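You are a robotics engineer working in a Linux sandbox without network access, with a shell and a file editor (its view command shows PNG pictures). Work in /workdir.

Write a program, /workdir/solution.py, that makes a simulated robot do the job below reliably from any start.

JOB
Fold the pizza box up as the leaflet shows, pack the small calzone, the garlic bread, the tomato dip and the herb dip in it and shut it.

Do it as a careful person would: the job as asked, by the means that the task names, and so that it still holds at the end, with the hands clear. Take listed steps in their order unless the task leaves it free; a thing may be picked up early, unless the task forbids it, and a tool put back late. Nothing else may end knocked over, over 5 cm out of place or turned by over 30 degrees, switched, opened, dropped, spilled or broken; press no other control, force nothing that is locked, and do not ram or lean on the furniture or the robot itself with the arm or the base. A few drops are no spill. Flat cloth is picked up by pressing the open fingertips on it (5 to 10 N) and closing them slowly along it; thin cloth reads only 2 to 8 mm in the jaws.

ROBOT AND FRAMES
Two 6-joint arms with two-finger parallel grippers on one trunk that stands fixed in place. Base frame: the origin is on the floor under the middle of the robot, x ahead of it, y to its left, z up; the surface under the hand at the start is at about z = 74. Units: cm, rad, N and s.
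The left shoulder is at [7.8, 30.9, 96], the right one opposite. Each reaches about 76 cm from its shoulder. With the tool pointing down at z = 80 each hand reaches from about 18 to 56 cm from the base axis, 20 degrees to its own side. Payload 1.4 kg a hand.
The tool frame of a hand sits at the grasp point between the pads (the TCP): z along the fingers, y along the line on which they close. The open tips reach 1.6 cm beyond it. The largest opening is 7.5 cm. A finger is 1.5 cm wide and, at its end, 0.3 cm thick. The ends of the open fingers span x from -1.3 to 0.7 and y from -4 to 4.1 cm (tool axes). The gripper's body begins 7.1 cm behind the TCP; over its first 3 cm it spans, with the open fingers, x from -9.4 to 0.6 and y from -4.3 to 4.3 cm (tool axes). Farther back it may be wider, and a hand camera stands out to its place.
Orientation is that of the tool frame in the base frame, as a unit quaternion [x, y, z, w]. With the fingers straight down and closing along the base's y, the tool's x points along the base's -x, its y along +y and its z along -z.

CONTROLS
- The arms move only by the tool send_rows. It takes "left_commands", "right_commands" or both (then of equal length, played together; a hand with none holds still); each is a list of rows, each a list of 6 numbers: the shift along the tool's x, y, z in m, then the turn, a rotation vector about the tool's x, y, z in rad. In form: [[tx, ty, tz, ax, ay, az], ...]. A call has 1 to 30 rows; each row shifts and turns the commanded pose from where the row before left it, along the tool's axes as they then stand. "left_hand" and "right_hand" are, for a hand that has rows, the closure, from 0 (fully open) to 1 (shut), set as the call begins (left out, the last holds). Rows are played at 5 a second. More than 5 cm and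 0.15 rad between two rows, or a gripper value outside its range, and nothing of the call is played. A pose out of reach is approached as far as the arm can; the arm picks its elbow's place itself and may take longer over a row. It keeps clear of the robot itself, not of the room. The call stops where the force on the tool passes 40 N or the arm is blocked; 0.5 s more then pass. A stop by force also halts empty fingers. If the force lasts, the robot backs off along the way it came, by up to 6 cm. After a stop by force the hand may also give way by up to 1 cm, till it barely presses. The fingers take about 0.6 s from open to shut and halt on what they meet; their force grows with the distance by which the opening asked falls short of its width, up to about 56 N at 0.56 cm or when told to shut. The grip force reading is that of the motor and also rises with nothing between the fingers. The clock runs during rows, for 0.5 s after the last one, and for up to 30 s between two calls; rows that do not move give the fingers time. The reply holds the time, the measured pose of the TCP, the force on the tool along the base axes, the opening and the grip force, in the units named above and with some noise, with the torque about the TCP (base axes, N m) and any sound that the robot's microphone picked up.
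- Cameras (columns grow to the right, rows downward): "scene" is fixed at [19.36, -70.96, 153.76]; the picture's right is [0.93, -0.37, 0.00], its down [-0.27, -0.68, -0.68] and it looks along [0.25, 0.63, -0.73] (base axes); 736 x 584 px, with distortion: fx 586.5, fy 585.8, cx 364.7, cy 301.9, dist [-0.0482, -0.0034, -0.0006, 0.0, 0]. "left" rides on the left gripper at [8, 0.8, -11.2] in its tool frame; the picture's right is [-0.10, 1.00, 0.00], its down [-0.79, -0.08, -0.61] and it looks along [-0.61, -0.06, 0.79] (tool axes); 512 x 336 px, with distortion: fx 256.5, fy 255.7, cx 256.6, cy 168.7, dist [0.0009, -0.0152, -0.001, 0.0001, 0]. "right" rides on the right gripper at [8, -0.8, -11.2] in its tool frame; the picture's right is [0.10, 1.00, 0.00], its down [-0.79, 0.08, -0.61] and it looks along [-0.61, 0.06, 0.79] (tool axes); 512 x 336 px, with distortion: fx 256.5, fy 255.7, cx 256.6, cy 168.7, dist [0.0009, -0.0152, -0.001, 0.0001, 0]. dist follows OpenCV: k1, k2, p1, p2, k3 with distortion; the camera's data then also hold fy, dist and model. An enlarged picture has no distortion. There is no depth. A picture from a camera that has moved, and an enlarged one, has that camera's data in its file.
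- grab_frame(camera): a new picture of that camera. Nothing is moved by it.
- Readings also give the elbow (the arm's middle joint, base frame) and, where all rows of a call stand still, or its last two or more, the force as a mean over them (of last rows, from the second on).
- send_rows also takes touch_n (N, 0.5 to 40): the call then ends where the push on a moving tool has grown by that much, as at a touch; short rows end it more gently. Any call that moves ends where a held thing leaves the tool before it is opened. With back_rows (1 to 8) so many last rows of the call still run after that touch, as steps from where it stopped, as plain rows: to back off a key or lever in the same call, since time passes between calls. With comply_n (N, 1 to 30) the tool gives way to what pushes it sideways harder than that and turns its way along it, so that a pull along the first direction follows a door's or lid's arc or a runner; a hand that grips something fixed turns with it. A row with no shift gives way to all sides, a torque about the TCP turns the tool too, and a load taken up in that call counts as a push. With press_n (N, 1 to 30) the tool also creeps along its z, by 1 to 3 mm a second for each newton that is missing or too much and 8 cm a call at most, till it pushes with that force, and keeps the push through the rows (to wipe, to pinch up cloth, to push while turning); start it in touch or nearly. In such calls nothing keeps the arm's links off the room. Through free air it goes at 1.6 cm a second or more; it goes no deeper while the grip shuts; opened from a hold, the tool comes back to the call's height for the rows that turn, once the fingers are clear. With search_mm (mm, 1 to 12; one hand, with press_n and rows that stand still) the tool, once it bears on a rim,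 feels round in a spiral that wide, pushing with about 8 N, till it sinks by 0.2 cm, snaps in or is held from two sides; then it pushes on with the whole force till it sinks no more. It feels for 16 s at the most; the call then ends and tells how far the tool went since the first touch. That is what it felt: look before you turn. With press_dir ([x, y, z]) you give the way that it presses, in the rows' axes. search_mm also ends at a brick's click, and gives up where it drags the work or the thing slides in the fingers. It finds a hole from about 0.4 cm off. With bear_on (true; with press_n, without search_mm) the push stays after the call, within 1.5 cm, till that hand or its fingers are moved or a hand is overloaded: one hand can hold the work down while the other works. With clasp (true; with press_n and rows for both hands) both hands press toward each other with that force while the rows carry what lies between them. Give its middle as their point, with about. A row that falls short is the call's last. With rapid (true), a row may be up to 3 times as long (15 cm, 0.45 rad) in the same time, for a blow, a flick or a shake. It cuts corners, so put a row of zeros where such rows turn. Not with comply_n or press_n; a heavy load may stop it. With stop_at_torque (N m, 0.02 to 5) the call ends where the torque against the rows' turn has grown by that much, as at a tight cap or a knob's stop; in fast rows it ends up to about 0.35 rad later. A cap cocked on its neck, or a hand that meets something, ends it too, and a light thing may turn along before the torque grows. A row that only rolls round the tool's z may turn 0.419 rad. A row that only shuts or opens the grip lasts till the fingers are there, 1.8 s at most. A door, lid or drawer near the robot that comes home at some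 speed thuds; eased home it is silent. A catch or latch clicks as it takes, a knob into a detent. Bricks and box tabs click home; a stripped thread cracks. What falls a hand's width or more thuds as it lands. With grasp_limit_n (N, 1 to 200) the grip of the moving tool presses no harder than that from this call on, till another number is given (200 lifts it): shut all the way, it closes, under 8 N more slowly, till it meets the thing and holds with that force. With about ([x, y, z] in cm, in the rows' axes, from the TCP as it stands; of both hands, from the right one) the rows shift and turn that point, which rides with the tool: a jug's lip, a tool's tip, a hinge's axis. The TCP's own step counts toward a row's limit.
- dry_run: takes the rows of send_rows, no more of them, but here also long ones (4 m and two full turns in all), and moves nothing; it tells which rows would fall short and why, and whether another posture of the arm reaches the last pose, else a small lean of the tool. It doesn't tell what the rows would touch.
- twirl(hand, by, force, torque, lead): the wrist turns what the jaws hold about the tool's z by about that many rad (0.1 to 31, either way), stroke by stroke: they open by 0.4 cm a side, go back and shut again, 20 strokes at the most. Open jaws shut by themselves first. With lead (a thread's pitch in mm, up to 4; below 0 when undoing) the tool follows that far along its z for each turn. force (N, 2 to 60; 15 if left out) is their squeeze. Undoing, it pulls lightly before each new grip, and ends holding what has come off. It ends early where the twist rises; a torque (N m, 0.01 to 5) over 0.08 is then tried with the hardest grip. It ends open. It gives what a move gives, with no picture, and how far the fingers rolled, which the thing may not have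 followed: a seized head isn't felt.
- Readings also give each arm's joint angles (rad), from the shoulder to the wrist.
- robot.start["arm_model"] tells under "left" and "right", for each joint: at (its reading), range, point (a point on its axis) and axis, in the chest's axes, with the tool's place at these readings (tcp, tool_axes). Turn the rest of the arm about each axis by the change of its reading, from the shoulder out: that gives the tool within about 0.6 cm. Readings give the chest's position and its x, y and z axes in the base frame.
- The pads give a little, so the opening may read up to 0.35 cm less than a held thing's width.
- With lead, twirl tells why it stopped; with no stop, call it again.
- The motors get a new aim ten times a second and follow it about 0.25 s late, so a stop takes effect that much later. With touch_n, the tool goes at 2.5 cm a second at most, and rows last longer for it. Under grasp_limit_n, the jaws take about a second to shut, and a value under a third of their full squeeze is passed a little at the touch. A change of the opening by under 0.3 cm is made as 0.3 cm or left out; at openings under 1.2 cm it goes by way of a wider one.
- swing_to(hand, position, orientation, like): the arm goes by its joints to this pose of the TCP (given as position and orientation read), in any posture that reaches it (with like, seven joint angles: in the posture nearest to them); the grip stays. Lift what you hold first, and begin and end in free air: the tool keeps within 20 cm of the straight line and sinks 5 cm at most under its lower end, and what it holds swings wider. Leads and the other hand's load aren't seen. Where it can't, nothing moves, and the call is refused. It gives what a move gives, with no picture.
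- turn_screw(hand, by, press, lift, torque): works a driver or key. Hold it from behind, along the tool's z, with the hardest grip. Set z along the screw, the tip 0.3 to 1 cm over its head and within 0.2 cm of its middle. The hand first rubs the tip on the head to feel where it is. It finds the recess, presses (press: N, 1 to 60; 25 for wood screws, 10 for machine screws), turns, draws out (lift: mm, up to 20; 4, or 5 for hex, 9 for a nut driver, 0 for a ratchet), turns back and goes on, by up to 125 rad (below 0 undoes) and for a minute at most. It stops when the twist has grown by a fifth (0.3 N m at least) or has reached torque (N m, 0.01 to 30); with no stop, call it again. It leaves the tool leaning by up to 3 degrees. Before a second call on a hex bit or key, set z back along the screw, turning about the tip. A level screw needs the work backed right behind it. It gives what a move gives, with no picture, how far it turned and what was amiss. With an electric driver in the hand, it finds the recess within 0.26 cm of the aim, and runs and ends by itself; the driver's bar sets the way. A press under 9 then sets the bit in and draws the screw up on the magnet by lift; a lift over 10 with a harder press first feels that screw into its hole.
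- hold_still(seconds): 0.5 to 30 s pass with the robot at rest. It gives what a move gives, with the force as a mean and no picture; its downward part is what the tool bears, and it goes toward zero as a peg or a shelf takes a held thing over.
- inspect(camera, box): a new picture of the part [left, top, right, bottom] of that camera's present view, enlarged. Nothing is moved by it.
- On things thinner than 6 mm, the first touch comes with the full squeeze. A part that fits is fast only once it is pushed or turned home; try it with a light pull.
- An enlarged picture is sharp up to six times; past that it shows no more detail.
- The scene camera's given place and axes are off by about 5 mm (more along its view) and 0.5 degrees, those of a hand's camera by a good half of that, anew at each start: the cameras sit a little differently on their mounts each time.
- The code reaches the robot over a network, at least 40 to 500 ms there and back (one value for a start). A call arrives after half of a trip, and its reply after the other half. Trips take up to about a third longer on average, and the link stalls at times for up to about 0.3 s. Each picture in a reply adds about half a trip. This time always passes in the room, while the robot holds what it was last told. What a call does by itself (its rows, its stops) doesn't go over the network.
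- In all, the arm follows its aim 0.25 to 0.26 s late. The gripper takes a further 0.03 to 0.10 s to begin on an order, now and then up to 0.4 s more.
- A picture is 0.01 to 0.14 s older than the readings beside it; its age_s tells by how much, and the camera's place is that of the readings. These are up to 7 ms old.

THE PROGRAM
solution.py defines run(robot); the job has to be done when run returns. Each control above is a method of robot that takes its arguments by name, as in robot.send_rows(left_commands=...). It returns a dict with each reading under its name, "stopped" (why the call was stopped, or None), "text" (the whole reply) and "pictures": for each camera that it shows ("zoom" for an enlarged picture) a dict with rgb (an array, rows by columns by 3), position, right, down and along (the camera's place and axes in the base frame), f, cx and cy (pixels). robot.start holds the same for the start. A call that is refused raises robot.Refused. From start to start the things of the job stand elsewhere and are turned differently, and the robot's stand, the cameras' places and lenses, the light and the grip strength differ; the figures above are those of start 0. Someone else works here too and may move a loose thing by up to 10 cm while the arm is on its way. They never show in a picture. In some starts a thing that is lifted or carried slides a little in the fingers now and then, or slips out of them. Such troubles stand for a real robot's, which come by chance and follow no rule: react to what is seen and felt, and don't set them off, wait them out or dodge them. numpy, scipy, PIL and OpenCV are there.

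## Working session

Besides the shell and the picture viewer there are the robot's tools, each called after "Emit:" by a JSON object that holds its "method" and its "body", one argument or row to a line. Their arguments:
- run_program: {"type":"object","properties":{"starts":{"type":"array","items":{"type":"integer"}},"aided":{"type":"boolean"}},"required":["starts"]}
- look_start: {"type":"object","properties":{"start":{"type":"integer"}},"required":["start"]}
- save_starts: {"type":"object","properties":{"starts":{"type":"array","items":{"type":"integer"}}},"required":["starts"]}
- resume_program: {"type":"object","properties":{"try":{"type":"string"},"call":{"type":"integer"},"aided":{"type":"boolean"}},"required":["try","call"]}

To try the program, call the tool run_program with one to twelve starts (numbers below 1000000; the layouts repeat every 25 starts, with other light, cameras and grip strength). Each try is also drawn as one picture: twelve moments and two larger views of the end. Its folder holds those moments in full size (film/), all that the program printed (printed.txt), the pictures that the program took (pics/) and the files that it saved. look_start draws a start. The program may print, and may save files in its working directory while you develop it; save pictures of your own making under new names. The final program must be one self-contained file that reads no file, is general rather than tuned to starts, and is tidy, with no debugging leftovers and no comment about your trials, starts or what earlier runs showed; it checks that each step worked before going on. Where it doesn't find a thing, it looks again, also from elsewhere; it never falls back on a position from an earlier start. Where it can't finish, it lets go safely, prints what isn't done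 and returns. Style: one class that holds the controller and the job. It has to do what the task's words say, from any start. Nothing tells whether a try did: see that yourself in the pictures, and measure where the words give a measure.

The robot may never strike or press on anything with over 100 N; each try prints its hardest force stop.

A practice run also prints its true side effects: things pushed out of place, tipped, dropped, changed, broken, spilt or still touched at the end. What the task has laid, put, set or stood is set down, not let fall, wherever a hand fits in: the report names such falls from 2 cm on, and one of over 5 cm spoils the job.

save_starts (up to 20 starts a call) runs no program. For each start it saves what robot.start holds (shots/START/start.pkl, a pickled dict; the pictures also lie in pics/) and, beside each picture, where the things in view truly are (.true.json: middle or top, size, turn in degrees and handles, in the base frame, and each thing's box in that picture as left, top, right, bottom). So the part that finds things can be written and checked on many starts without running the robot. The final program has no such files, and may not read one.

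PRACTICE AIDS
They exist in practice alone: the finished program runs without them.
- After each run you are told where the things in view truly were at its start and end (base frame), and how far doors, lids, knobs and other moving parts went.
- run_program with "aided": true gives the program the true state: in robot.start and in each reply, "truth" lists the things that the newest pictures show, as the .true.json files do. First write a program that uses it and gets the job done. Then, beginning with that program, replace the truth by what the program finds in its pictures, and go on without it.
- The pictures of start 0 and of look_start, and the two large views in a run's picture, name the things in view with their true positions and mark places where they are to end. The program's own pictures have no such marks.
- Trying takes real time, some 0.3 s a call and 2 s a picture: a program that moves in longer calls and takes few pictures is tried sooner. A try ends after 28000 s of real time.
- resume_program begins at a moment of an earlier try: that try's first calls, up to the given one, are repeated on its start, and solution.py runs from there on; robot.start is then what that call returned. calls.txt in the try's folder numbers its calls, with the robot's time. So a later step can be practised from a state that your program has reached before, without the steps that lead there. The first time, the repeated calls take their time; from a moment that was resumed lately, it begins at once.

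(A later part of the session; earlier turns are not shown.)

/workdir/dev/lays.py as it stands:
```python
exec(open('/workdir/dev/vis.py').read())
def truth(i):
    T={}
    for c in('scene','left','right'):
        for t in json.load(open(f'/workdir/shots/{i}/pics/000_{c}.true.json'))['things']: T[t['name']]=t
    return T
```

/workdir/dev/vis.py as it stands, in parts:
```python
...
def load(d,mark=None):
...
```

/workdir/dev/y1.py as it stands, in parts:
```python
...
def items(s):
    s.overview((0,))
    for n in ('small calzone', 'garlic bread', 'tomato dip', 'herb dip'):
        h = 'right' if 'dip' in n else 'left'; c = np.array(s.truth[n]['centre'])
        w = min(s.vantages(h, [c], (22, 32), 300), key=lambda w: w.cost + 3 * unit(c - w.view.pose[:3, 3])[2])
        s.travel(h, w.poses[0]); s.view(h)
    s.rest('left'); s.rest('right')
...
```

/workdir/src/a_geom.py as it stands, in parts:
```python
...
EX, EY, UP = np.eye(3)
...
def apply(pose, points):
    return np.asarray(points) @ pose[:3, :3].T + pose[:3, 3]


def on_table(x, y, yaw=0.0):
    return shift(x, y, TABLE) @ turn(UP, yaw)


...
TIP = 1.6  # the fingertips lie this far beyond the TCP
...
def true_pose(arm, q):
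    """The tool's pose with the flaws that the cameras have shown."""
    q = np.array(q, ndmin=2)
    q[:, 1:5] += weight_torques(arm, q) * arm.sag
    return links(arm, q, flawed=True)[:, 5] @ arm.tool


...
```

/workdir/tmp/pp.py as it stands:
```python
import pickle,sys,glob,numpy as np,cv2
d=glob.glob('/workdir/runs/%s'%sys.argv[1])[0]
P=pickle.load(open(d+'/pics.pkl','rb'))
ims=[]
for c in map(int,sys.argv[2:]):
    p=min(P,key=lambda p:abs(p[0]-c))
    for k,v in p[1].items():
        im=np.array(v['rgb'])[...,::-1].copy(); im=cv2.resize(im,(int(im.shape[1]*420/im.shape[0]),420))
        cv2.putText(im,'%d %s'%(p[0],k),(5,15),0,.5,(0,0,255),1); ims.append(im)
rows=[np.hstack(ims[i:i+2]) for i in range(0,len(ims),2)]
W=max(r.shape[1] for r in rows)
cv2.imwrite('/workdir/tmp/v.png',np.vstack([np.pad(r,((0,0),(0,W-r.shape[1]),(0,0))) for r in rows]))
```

```bash
cd /workdir && cat tmp/dryA.txt | cut -c1-300; for s in 51 54 59 61 63 64 66 67 68 70 71; do echo "## $s" $(sed -n '/^== fold_back/,/^== press_w/p' runs/070_start$s/log.txt | grep -A1 'heard\|^!!.*force\|^FAIL' | grep -v '^--' | sed 's/ e \[[^]]*\]//' | cut -c1-90); done; grep -h 'heard' runs/070_start59/log.txt runs/070_start61/log.txt | head
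```

```text
## 51 !! 735 heard click, click held 11.0 N 742 r [1.2 -10. 2. ] F [-1 0 0] w0.92
## 54 !! 783 heard click, click seat 784 r [1.2 -9.7 1.9] F [0 1 14] w0.95 to=80 in=100
## 59
## 61
## 63 !! 823 heard click, click seat 824 r [1.4 -9.9 1.6] F [0 0 12] w0.96 ls=89 to=81 in=100
## 64 !! 772 heard click, click seat 773 r [1.7 -10.1 1.6] F [2 2 11] w0.94 to=80 in=100
## 66 !! 912 heard click, click seat 913 r [-1.5 -10. 1.7] F [0 1 26] w0.91 to=81
## 67 !! 849 heard click, click seat 850 r [-1.4 -9.9 2. ] F [0 0 15] w0.93 to=80 in=100
## 68 !! 645 heard click, click seat 646 r [-0.7 -9.8 1.9] F [2 0 13] w0.90 in=100 to=81
## 70 !! 631 stopped in row 2 (left hand): the force on the tool passed its limit a FAIL 631 roll_front:2022 stroke:1963 follow:884 send:2467 send:831 break_off:838 RuntimeEr end lfe=97 ls=88 fr=90 to=82 in=10 rfe=94 rs=88 !! 718 heard click, click held 6.7 N 719 r [-1.9 -10. 2.2] F [0 0 0] w0.95
## 71 !! 787 heard click, click seat 788 r [1. -10.1 1.1] F [0 1 12] w0.95 to=80 in=100
```

```bash
cd /workdir && cat tmp/dryA.txt | cut -c1-300; for d in runs/069_* runs/070_*; do echo -n "${d: -2}:$(sed -n '1,/heard click/p' $d/log.txt | grep -c '^ seat') "; done; echo; sed -n '/^== fold_back/,/^== roll/p' runs/070_start70/log.txt | cut -c1-130; echo; sed -n '/^== start_sides/,/^== raise/p' runs/070_start67/log.txt | cut -c1-150 | head -14;  echo; sed -n '/^== start_sides/,/^== raise/p' runs/070_start66/log.txt | cut -c1-130
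```

```text
2 39,-9,18:2.0 44,-12,6:2.4 39,-9,10:1.4 39,-3,21:1.0 39,-8,13:3.5+1.5 38,-8,12:0.5 39,-3,20:0.8 39,-3,20:0.3 43,-14,15:1.6 43,-17,19:0.0 44,-20,17:0.8 40,-12,13:0.4 40,-12,5:0.7 33s
28:2 33:1 34:1 35:1 37:1 40:1 41:0 43:3 45:0 46:0 48:7 49:1 51:1 52:0 54:1 59:30 61:30 63:0 64:1 66:0 67:2 68:0 70:1 71:3 
== fold_back_ears: call 533, 719 s, real 958
hold 1.2
 upright 563 r [-1.4 -9.2 3.3] e [0.1 0. -0. ] F [0 -1 1] w4.98 fr=69 to=4 rfe=85
place [39. -15. 20.] cost 4.7+0.0 7
look 606 0.70 [38.4 -14. 19.4] fr=52(52)
hold 2.3
!! 631 stopped in row 2 (left hand): the force on the tool passed its limit a
FAIL 631 roll_front:2022 stroke:1963 follow:884 send:2467 send:831 break_off:838 RuntimeError: a move was stopped
 end lfe=97 ls=88 fr=90 to=82 in=10 rfe=94 rs=88
look 653 0.68 [36.8 -10.9 18.5] fr=53(53) to=51(47) in=0(5)
hold 2.1
 stroke 681 r [-1.7 -9.6 1.8] e [-0.2 0.2 0.7] F [0 -1 12] w1.75 lfe=90 ls=89 fr=89 to=84 in=80 rfe=90
 held 11.9 N 690 r [-1.7 -9.5 2. ] e [-0.1 0. -0.2] F [-2 -2 -2] w1.67 in=85
 held 20.2 N 701 r [-1.8 -9.9 2.1] e [-0.1 -0. -0.1] F [1 0 0] w0.87 to=71 in=109
 seat 710 r [-1.8 -9.9 1.7] e [-0. -0. -0.5] F [0 0 20] w0.91 to=80 in=101
!! 718 heard click, click
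 held 6.7 N 719 r [-1.9 -10. 2.2] e [-0.1 -0.1 -0. ] F [0 0 0] w0.95
 seat 720 r [-1.9 -10. 2.2] e [-0.1 -0.1 -0. ] F [0 0 0] w0.95
look 731 0.78 [36.9 -11.2 18.3] fr=93(90) to=87(80) in=90(99)
== roll_front: call 731, 941 s, real 1262

== start_sides: call 332, 403 s, real 581
place [39. -9. 10.] cost 1.4+0.0 7
look 379 0.67 [37.9 -7.1 9.6] fr=45(42)
look 394 0.68 [37.9 -7.3 9.6] fr=14(14)
 over 408 l [-7.3 -0.7 1.7] e [0.7 -0.7 0.5] F [0 0 5] w0.21 ls=143 lfe=-19 lbe=-16
look 417 0.76 [38.3 -8.3 8.2] ls=89(90) lfe=-7(-14)
place [39. -3. 21.] cost 2.5+0.0 7
look 434 0.73 [38.9 -3.3 20.7] lfe=-8(-14)
 ear 452 r [-3.4 -7.8 1.7] e [0.3 0.2 -0.1] F [1 -1 0] w7.50 lfe=140
look 467 0.70 [38.8 -3.3 21.5] ls=85(86) lfe=81(80)
 over 481 l [8.3 5.8 1.6] e [0.3 -0.2 0.4] F [0 0 5] w0.21 rbe=-24 rs=146 rfe=-25
look 490 0.65 [39.5 -3.2 21.5] rs=91(91)
place [42. -5.5 21. ] cost 2.8+0.0 40
!! 523 stopped in row 5 (right hand): the force on the tool passed its limit

== start_sides: call 322, 360 s, real 561
place [42. -9. 14.] cost 1.9+0.0 12
look 352 0.66 [41.8 -6.9 13.7] fr=46(44)
look 367 0.71 [41.8 -7.2 13.7] fr=13(13)
 over 379 l [-7. 2.2 2. ] e [1. -0.8 0.7] F [-1 0 6] w0.21 lfe=-18 lbe=-15 ls=143
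look 388 0.69 [42.4 -8.6 12.5] ls=89(89) lfe=-5(-14)
place [42. -3. 13.] cost 1.9+0.0 7
look 405 0.75 [42.3 -2.9 13.7] lfe=-5(-14)
 ear 421 r [-3.6 -8. 1.6] e [0.2 -0. -0.2] F [2 -1 -1] w7.46 lfe=138
look 436 0.74 [42.3 -2.9 14. ] ls=85(86) lfe=78(78)
 over 450 l [8.3 5.7 1.6] e [0.3 -0.3 0.3] F [0 -1 4] w0.21 rbe=-24 rs=146 rfe=-24
look 459 0.71 [43.5 -3. 15. ] rs=90(92)
place [42. -3. 13.] cost 2.8+0.0 7
 ear 490 r [5. -11.1 1.9] e [1.5 -2.6 -0. ] F [-1 -5 3] w7.50 fr=-0 rfe=42
look 505 0.70 [41.5 -2.7 9.7] rs=84(84) rfe=25(25)
look 520 0.60 [41.8 -2.5 10.1] rs=81(87)
place [42. -3. 13.] cost 2.2+0.0 7
look 529 0.53 [41.6 -3.1 13. ]
look 532 0.48 [41.7 -3. 13. ]
look 535 0.50 [41.6 -3.2 12.8] rs=78(87)
 ear 559 r [4.7 -8.6 1.6] e [0.6 -0.6 -0.1] F [1 -6 1] w7.50 rfe=35
look 574 0.70 [39.7 -2.9 11.6] rs=84(84) rfe=28(28)
look 591 0.54 [40.1 -2.9 12. ] rs=85(87)
look 594 0.54 [40.2 -2.9 12. ] rs=85(87)
place [42. -0.5 13. ] cost 2.6+0.0 12
look 603 0.59 [41.6 -0.6 13.1]
 ear 625 r [4.2 -8.8 1.5] e [0.4 -0.8 -0.3] F [3 -6 2] w7.49 rfe=38
look 640 0.72 [40. 0.6 11. ] rs=84(84) rfe=29(29)
look 661 0.58 [39.9 0.9 11.6] rs=86(87)
place [42. -0.5 13. ] cost 2.7+0.0 12
 ear 688 r [3.6 -8.1 1.7] e [-0.2 -0.1 -0.1] F [1 -1 0] w7.50 fr=11 rfe=136
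look 703 0.75 [41.8 -0.7 12.5] rs=87(87) rfe=77(77)
== raise_sides: call 703, 790 s, real 1169
```

```bash
cd /workdir && cat tmp/dryA.txt | cut -c1-300 | tail -3; sed -n '/^== start_sides/,/^== raise/p' runs/070_start67/log.txt | cut -c1-170 | tail -n +15; cat > dev/sent.py <<'EOF'
# sent.py RUNGLOB first last [mark for arms]: what was sent and where the tips were, in the frame of the last look
exec(open('/workdir/dev/lays.py').read())
import glob
d=glob.glob('/workdir/runs/'+sys.argv[1])[0];a,b=map(int,sys.argv[2:4])
m=pickle.loads(pickle.load(open(d+'/marks.pkl','rb'))['calibrate']);V=pickle.load(open(d+'/views.pkl','rb'))
for c,h,st,aims,goal,lead,trim,force,q,F,w in pickle.load(open(d+'/sent.pkl','rb')):
    if a<=c<=b:
        B=np.linalg.inv(on_table(*V[max(k for k in V if k<=c and 'look' in V[k])]['look'][2][:3]));arm=m['arms'][h]
        g=B@true_pose(arm,goal)[0];p=B@true_pose(arm,q)[0]
        print(c,h[0],st[0][:9],st[-1][:6],'g',apply(g,TIP*UP).round(1),'e',(apply(p,TIP*UP)-apply(g,TIP*UP)).round(1),'x',g[:3,0].round(1),'z',g[:3,2].round(2),'F',(B[:3,:3]@F).astype(int),'w%.1f'%w)
EOF
python3 dev/sent.py 070_start66 460 490 | sed 's/\[ */[/g; s/  */ /g'; python3 dev/sent.py 070_start66 670 688 | sed 's/\[ */[/g; s/  */ /g' | tail -3; python3 dev/sent.py 070_start67 508 524 | sed 's/\[ */[/g; s/  */ /g'; python3 tmp/pp.py 070_start66 490 559
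```

```text
2 39,-9,18:2.0 44,-12,6:2.4 39,-9,10:1.4 39,-3,21:1.0 39,-8,13:3.5+1.5 38,-8,12:0.5 39,-3,20:0.8 39,-3,20:0.3 43,-14,15:1.6 43,-17,19:0.0 44,-20,17:0.8 40,-12,13:0.4 40,-12,5:0.7 33s
FAIL 523 raise_sides:1939 raise_side:1907 fold_front_ear:1919 follow:884 send:2467 send:831 break_off:838 RuntimeError: a move was stopped
 end fr=-0
look 547 0.71 [41.5 -5.5 20.7] fr=12(12) ls=86(85) lfe=81(80) rs=87(87) rfe=-14(-14)
look 564 0.67 [41.2 -5.1 20.8] rs=89(88)
place [42. -3. 25.] cost 4.8+0.0 51
look 573 0.59 [42.1 -3.3 24.9]
 ear 597 r [3.7 -8.2 1.6] e [-0.1 -0.2 -0.1] F [-2 0 0] w7.47 rfe=134
look 612 0.73 [41.3 -2.7 24.6] rs=88(87) rfe=76(75)
== raise_sides: call 612, 738 s, real 1034
461 r rest travel g [-22.9 -29.6 19. ] e [-0.2 0. 0.1] x [-0.9 -0.3 -0.2] z [0.16 0.06 -0.98] F [1 0 0] w7.5
463 l raise_sid follow g [7.4 6.3 2.1] e [1.1 -0.8 0.8] x [0. 0.9 -0.3] z [-0.02 -0.34 -0.94] F [3 -2 0] w0.2
465 l bring grip g [7.4 6.3 2.1] e [1. -0.7 0.8] x [0. 0.9 -0.3] z [-0.02 -0.34 -0.94] F [3 0 6] w0.2
467 l bring grip g [7.4 6.3 2.1] e [1. -0.6 0.8] x [0. 0.9 -0.3] z [-0.02 -0.34 -0.94] F [2 0 10] w0.2
469 l bring grip g [7.4 6.3 2.1] e [0.8 -0.5 0.7] x [0. 0.9 -0.3] z [-0.02 -0.34 -0.94] F [4 0 11] w0.2
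471 l bring grip g [7.4 6.3 2.1] e [0.8 -0.5 0.7] x [0. 0.9 -0.3] z [-0.02 -0.34 -0.94] F [5 0 11] w0.2
473 r look travel g [-7.6 -10.7 13.3] e [-0.1 -0.1 -0.1] x [-1. -0. -0.1] z [0.09 0.62 -0.78] F [-2 0 0] w7.5
478 l fold_fron follow g [8.5 6.1 2.1] e [0.5 -0.1 0.4] x [0. 0.9 -0.3] z [-0.01 -0.34 -0.94] F [2 0 19] w0.2
480 r fold_fron travel g [8.2 -14.2 7.1] e [-0.1 -0.1 -0.2] x [0.1 -0.8 -0.6] z [0.11 0.64 -0.76] F [-4 0 0] w7.5
482 r raise_sid follow g [8.2 -14.2 2.6] e [0.1 -0.1 -0.1] x [0.1 -0.8 -0.6] z [0.11 0.64 -0.76] F [0 0 0] w7.5
484 r raise_sid follow g [8.2 -14.2 1.1] e [-0.4 -0.1 -0.1] x [0.1 -0.8 -0.6] z [0.11 0.64 -0.76] F [0 -3 13] w7.4
486 r raise_sid follow g [6.1 -14.2 0.9] e [-0.2 -0.2 0.1] x [0.1 -0.8 -0.6] z [0.11 0.64 -0.76] F [2 0 8] w3.5
488 r raise_sid follow g [3.6 -8.5 1.9] e [1.5 -2.6 -0. ] x [0.1 -0.8 -0.6] z [0.11 0.64 -0.76] F [-1 -5 2] w7.5
682 r raise_sid follow g [3.8 -8. 1.8] e [-0. -0.9 -0.4] x [-0. 0.9 0.3] z [0.13 0.34 -0.93] F [-3 -1 0] w7.5
684 r fold_fron grip g [3.8 -8. 1.8] e [-0.1 -0.4 -0.3] x [-0. 0.9 0.3] z [0.13 0.34 -0.93] F [2 -1 0] w7.5
686 r fold_fron grip g [3.8 -8. 1.8] e [-0.2 -0.2 -0.2] x [-0. 0.9 0.3] z [0.13 0.34 -0.93] F [1 -1 -1] w7.5
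509 l fold_fron follow g [9.4 5.8 2.1] e [-0. -0. 0.5] x [-0. 1. -0.2] z [0. -0.17 -0.98] F [-2 4 20] w0.2
511 r fold_fron travel g [8.2 -13.7 7. ] e [0.2 -0.1 -0.2] x [-0. 0.9 0.3] z [0.13 0.34 -0.93] F [-1 0 0] w7.5
513 r raise_sid follow g [8.2 -13.7 2.5] e [-0.1 0. -0.3] x [-0. 0.9 0.3] z [0.13 0.34 -0.93] F [0 0 0] w7.5
515 r fold_fron grip g [8.2 -13.7 2.5] e [-0.1 -0. -0.4] x [-0. 0.9 0.3] z [0.13 0.34 -0.93] F [3 -1 0] w7.5
517 r fold_fron grip g [8.2 -13.7 2.5] e [-0.1 0. -0.4] x [-0. 0.9 0.3] z [0.13 0.34 -0.93] F [2 0 -1] w7.5
519 r fold_fron grip g [8.2 -13.7 2.5] e [-0.3 0.1 -0.2] x [-0. 0.9 0.3] z [0.13 0.34 -0.93] F [2 -1 0] w7.5
521 r fold_fron grip g [8.2 -13.7 2.5] e [0.3 -0.1 0.3] x [-0. 0.9 0.3] z [0.13 0.34 -0.93] F [0 0 -1] w7.5
```

```bash
cd /workdir && cat > tmp/q.py <<'EOF'
exec(open('/workdir/dev/lays.py').read())
d='/workdir/runs/070_start67'
P=pickle.load(open(d+'/pics.pkl','rb'))
p=[p for p in P if p[0]==524][0]
print({k:v for k,v in p[2].items() if 'chest' not in k and 'elbow' not in k})
for s in pickle.load(open(d+'/sent.pkl','rb')):
    if 511<=s[0]<=521: print(s[0],'aim-q',(1000*(s[3][-1]-s[8])).round(),'trim',(1000*s[6]).round(),'q',s[8].round(3))
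EOF
python3 tmp/q.py; ps aux | grep drym | head -3 | cut -c1-150
```

```text
{'stopped': 'stopped in row 5 (right hand): the force on the tool passed its limit at 40 N (the readings are from after the stop); the commanded pose is now the measured one', 'time_s': 638.1, 'left_position': [47.96, 3.73, 78.62], 'left_orientation': [0.574, 0.814, -0.051, 0.07], 'left_wrist_force': [0.0, 0.1, 5.5], 'left_moment': [-0.16, -0.04, -0.06], 'left_grip_width': 0.21, 'left_finger_force': 52.7, 'left_joint angles': [0.576, 1.066, 0.0, 0.97, 0.969, 1.464, -0.646], 'right_position': [53.68, -15.66, 76.39], 'right_orientation': [0.56, 0.808, 0.143, -0.116], 'right_wrist_force': [-0.5, -1.0, 3.1], 'right_moment': [-0.1, 0.04, 0.08], 'right_grip_width': 7.5, 'right_finger_force': 0.1, 'right_joint angles': [0.091, 1.159, 0.0, 1.009, 0.969, 1.199, 1.304], "right joints allow a turn about the tool's z of": [0.698, -3.491], 'stops so far': '1, the hardest at 40 N', 'stopped in row 5 (right hand)': 'the force on the tool passed its limit at 40 N (the readings are from after the stop); the commanded pose is now the measured one'}
511 aim-q [ -7.  27.  -6.  18. -25.   8.] trim [ 0.  0.  0.  0. -0. -0.] q [0.09 1.06 0.95 1.11 1.21 1.3 ]
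513 aim-q [ -4.  21.  32. -31. -20.   9.] trim [ 0.  0.  0.  0. -0. -0.] q [0.09 1.13 1.   1.   1.2  1.3 ]
515 aim-q [ -4. -41.  37. -32. -20.   9.] trim [  0.   0.  13. -11.  -0.  -0.] q [0.09 1.13 1.01 0.99 1.2  1.3 ]
517 aim-q [ -4. -50.  41. -32. -20.   9.] trim [  0. -10.  19. -11.  -0.  -0.] q [0.09 1.13 1.01 0.99 1.2  1.3 ]
519 aim-q [ -4. -48.  29. -27. -20.   9.] trim [  0. -19.  23. -11.  -0.  -0.] q [0.09 1.12 1.03 0.99 1.2  1.3 ]
521 aim-q [ -4. -46.  -8. -27. -20.   9.] trim [  0. -19.   0. -11.  -0.  -0.] q [0.09 1.12 1.01 0.99 1.2  1.3 ]
agent     4057  0.0  0.0   4320  2636 ?        S    23:24   0:00 grep drym
```

View /workdir/tmp/v.png

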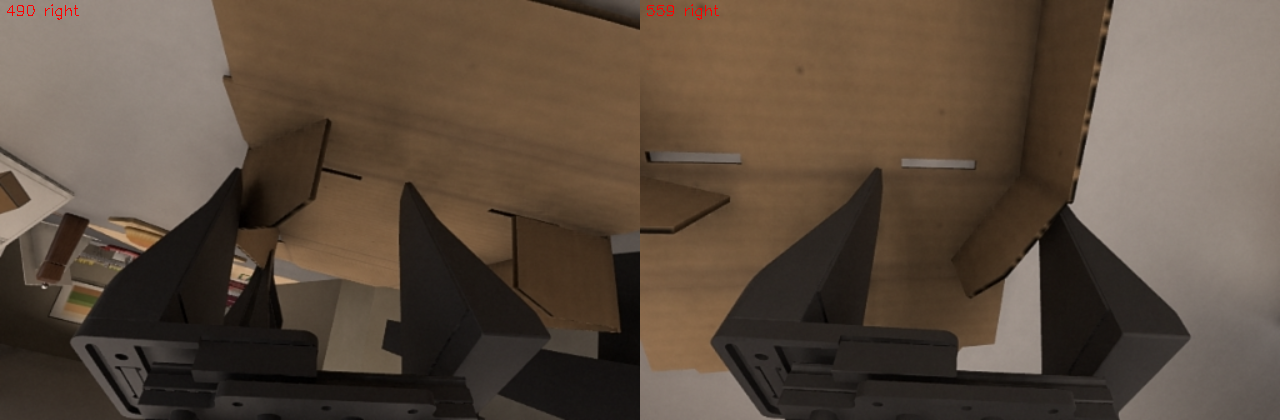

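```bash
cd /workdir && cat > tmp/q.py <<'EOF'
import pickle,glob,re,numpy as np
for d in sorted(glob.glob('/workdir/runs/070_*')):
    P={p[0]:p[2] for p in pickle.load(open(d+'/pics.pkl','rb'))}
    T={p[0]:p[3] for p in pickle.load(open(d+'/pics.pkl','rb'))}
    out=[]
    for l in open(d+'/log.txt'):
        m=re.match(r' (upright|stroke|ear) (\d+)',l)
        if m and len(out)<8:
            c=int(m[2]);F=P[c]['left_wrist_force']
            out.append('%s%.0f'%(m[1][0],np.linalg.norm(F)) if m[1]!='ear' else 'ear(%.0f,%.0f)'%(T[c]['left side']['now'],T[c]['right side']['now']))
    print(d[-2:],*out)
EOF
python3 tmp/q.py; python3 dev/sent.py 070_start70 606 632 | sed 's/\[ */[/g; s/  */ /g'; cat tmp/dryA.txt | tail -3
```

```text
51 u28 ear(90,42) ear(85,92) ear(85,89) u27 s27 s29
52 u27 u27 u26
54 u24 ear(89,42) ear(85,90) u24 s25 s26
59 u28 ear(89,43) ear(85,91) u27 s25 s26 s26 s28
61 u23 ear(89,42) ear(85,92) ear(85,89) u22 s24 s26 s26
63 u27 ear(89,42) ear(85,91) ear(85,89) u24 s27 s26
64 u25 ear(89,42) ear(85,90) u26 s26 s26
66 u28 ear(89,41) ear(85,93) ear(85,88) ear(85,86) ear(85,89) u27 s25
67 u28 ear(90,42) ear(85,88) u27 s25 s26
68 u26 ear(89,44) ear(85,91) u26 s25 s25
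70 u26 ear(89,44) ear(85,90) u26 s24
71 u27 ear(88,42) ear(86,91) u26 s26 s30
608 r rest travel g [-16.7 -19.1 19. ] e [-0.1 0.2 -0.1] x [-0.9 -0.3 -0.2] z [0.17 0.05 -0.98] F [0 0 0] w7.5
610 l press travel g [-0. 4. 3.6] e [-0.1 0.2 -0.4] x [-0. 0.8 -0.6] z [-0. -0.59 -0.81] F [0 0 0] w7.5
612 l hold_down follow g [0. 4. 0.6] e [-0.1 -0.1 0.1] x [0. 0.8 -0.6] z [0. -0.59 -0.81] F [0 1 5] w7.5
614 l press follow g [0. 4. 0.6] e [-0.6 0.7 -1. ] x [0. 0.8 -0.6] z [0. -0.59 -0.81] F [0 0 24] w7.5
616 r look travel g [-6.8 -7.6 9.6] e [0. 0. -0.] x [-0.7 -0.5 -0.6] z [0.36 0.45 -0.82] F [0 0 0] w7.5
621 r stroke travel g [-1.5 -22.7 9. ] e [-0.2 -0. -0. ] x [-1. 0.1 -0.2] z [0.17 0.42 -0.89] F [-1 1 0] w5.5
623 r roll_fron follow g [-1.5 -9.1 4.4] e [-0.2 -0.5 0.6] x [-1. 0.1 -0.2] z [0.17 0.34 -0.93] F [0 -2 8] w5.5
625 r roll_fron follow g [-1.5 -8.5 3.8] e [-0.2 -0.4 1.4] x [-1. 0. -0.2] z [0.17 0.24 -0.96] F [0 -4 10] w4.2
627 r roll_fron follow g [-1.5 -8.7 3. ] e [-0.1 0.1 2.3] x [-1. 0. -0.2] z [0.17 0.12 -0.98] F [-1 -4 14] w3.4
629 r roll_fron follow g [-1.5 -9.1 2.3] e [-0.2 0.3 2.6] x [-1. -0. -0.2] z [0.17 -0. -0.98] F [-1 -1 18] w2.5
2 39,-9,18:2.0 44,-12,6:2.4 39,-9,10:1.4 39,-3,21:1.0 39,-8,13:3.5+1.5 38,-8,12:0.5 39,-3,20:0.8 39,-3,20:0.3 43,-14,15:1.6 43,-17,19:0.0 44,-20,17:0.8 40,-12,13:0.4 40,-12,5:0.7 33s
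18 39,-16,18:2.6 44,-16,6:3.0 39,-16,10:2.5 40,-13,25:2.5 42,-10,29:4.5 39,-15,16:3.3 40,-16,16:2.6 40,-16,16:2.1 43,-14,15:1.6 43,-17,19:0.0 44,-20,17:0.8 40,-12,13:0.4 40,-12,5:0.7 31s
```

```bash
cd /workdir && wc -l src/*.py
```

```text
   411 src/a_geom.py
   312 src/b_vision.py
   362 src/c_motion.py
   252 src/d_looking.py
   300 src/e_ways.py
   776 src/f_steps.py
     4 src/z_run.py
  2417 total
```

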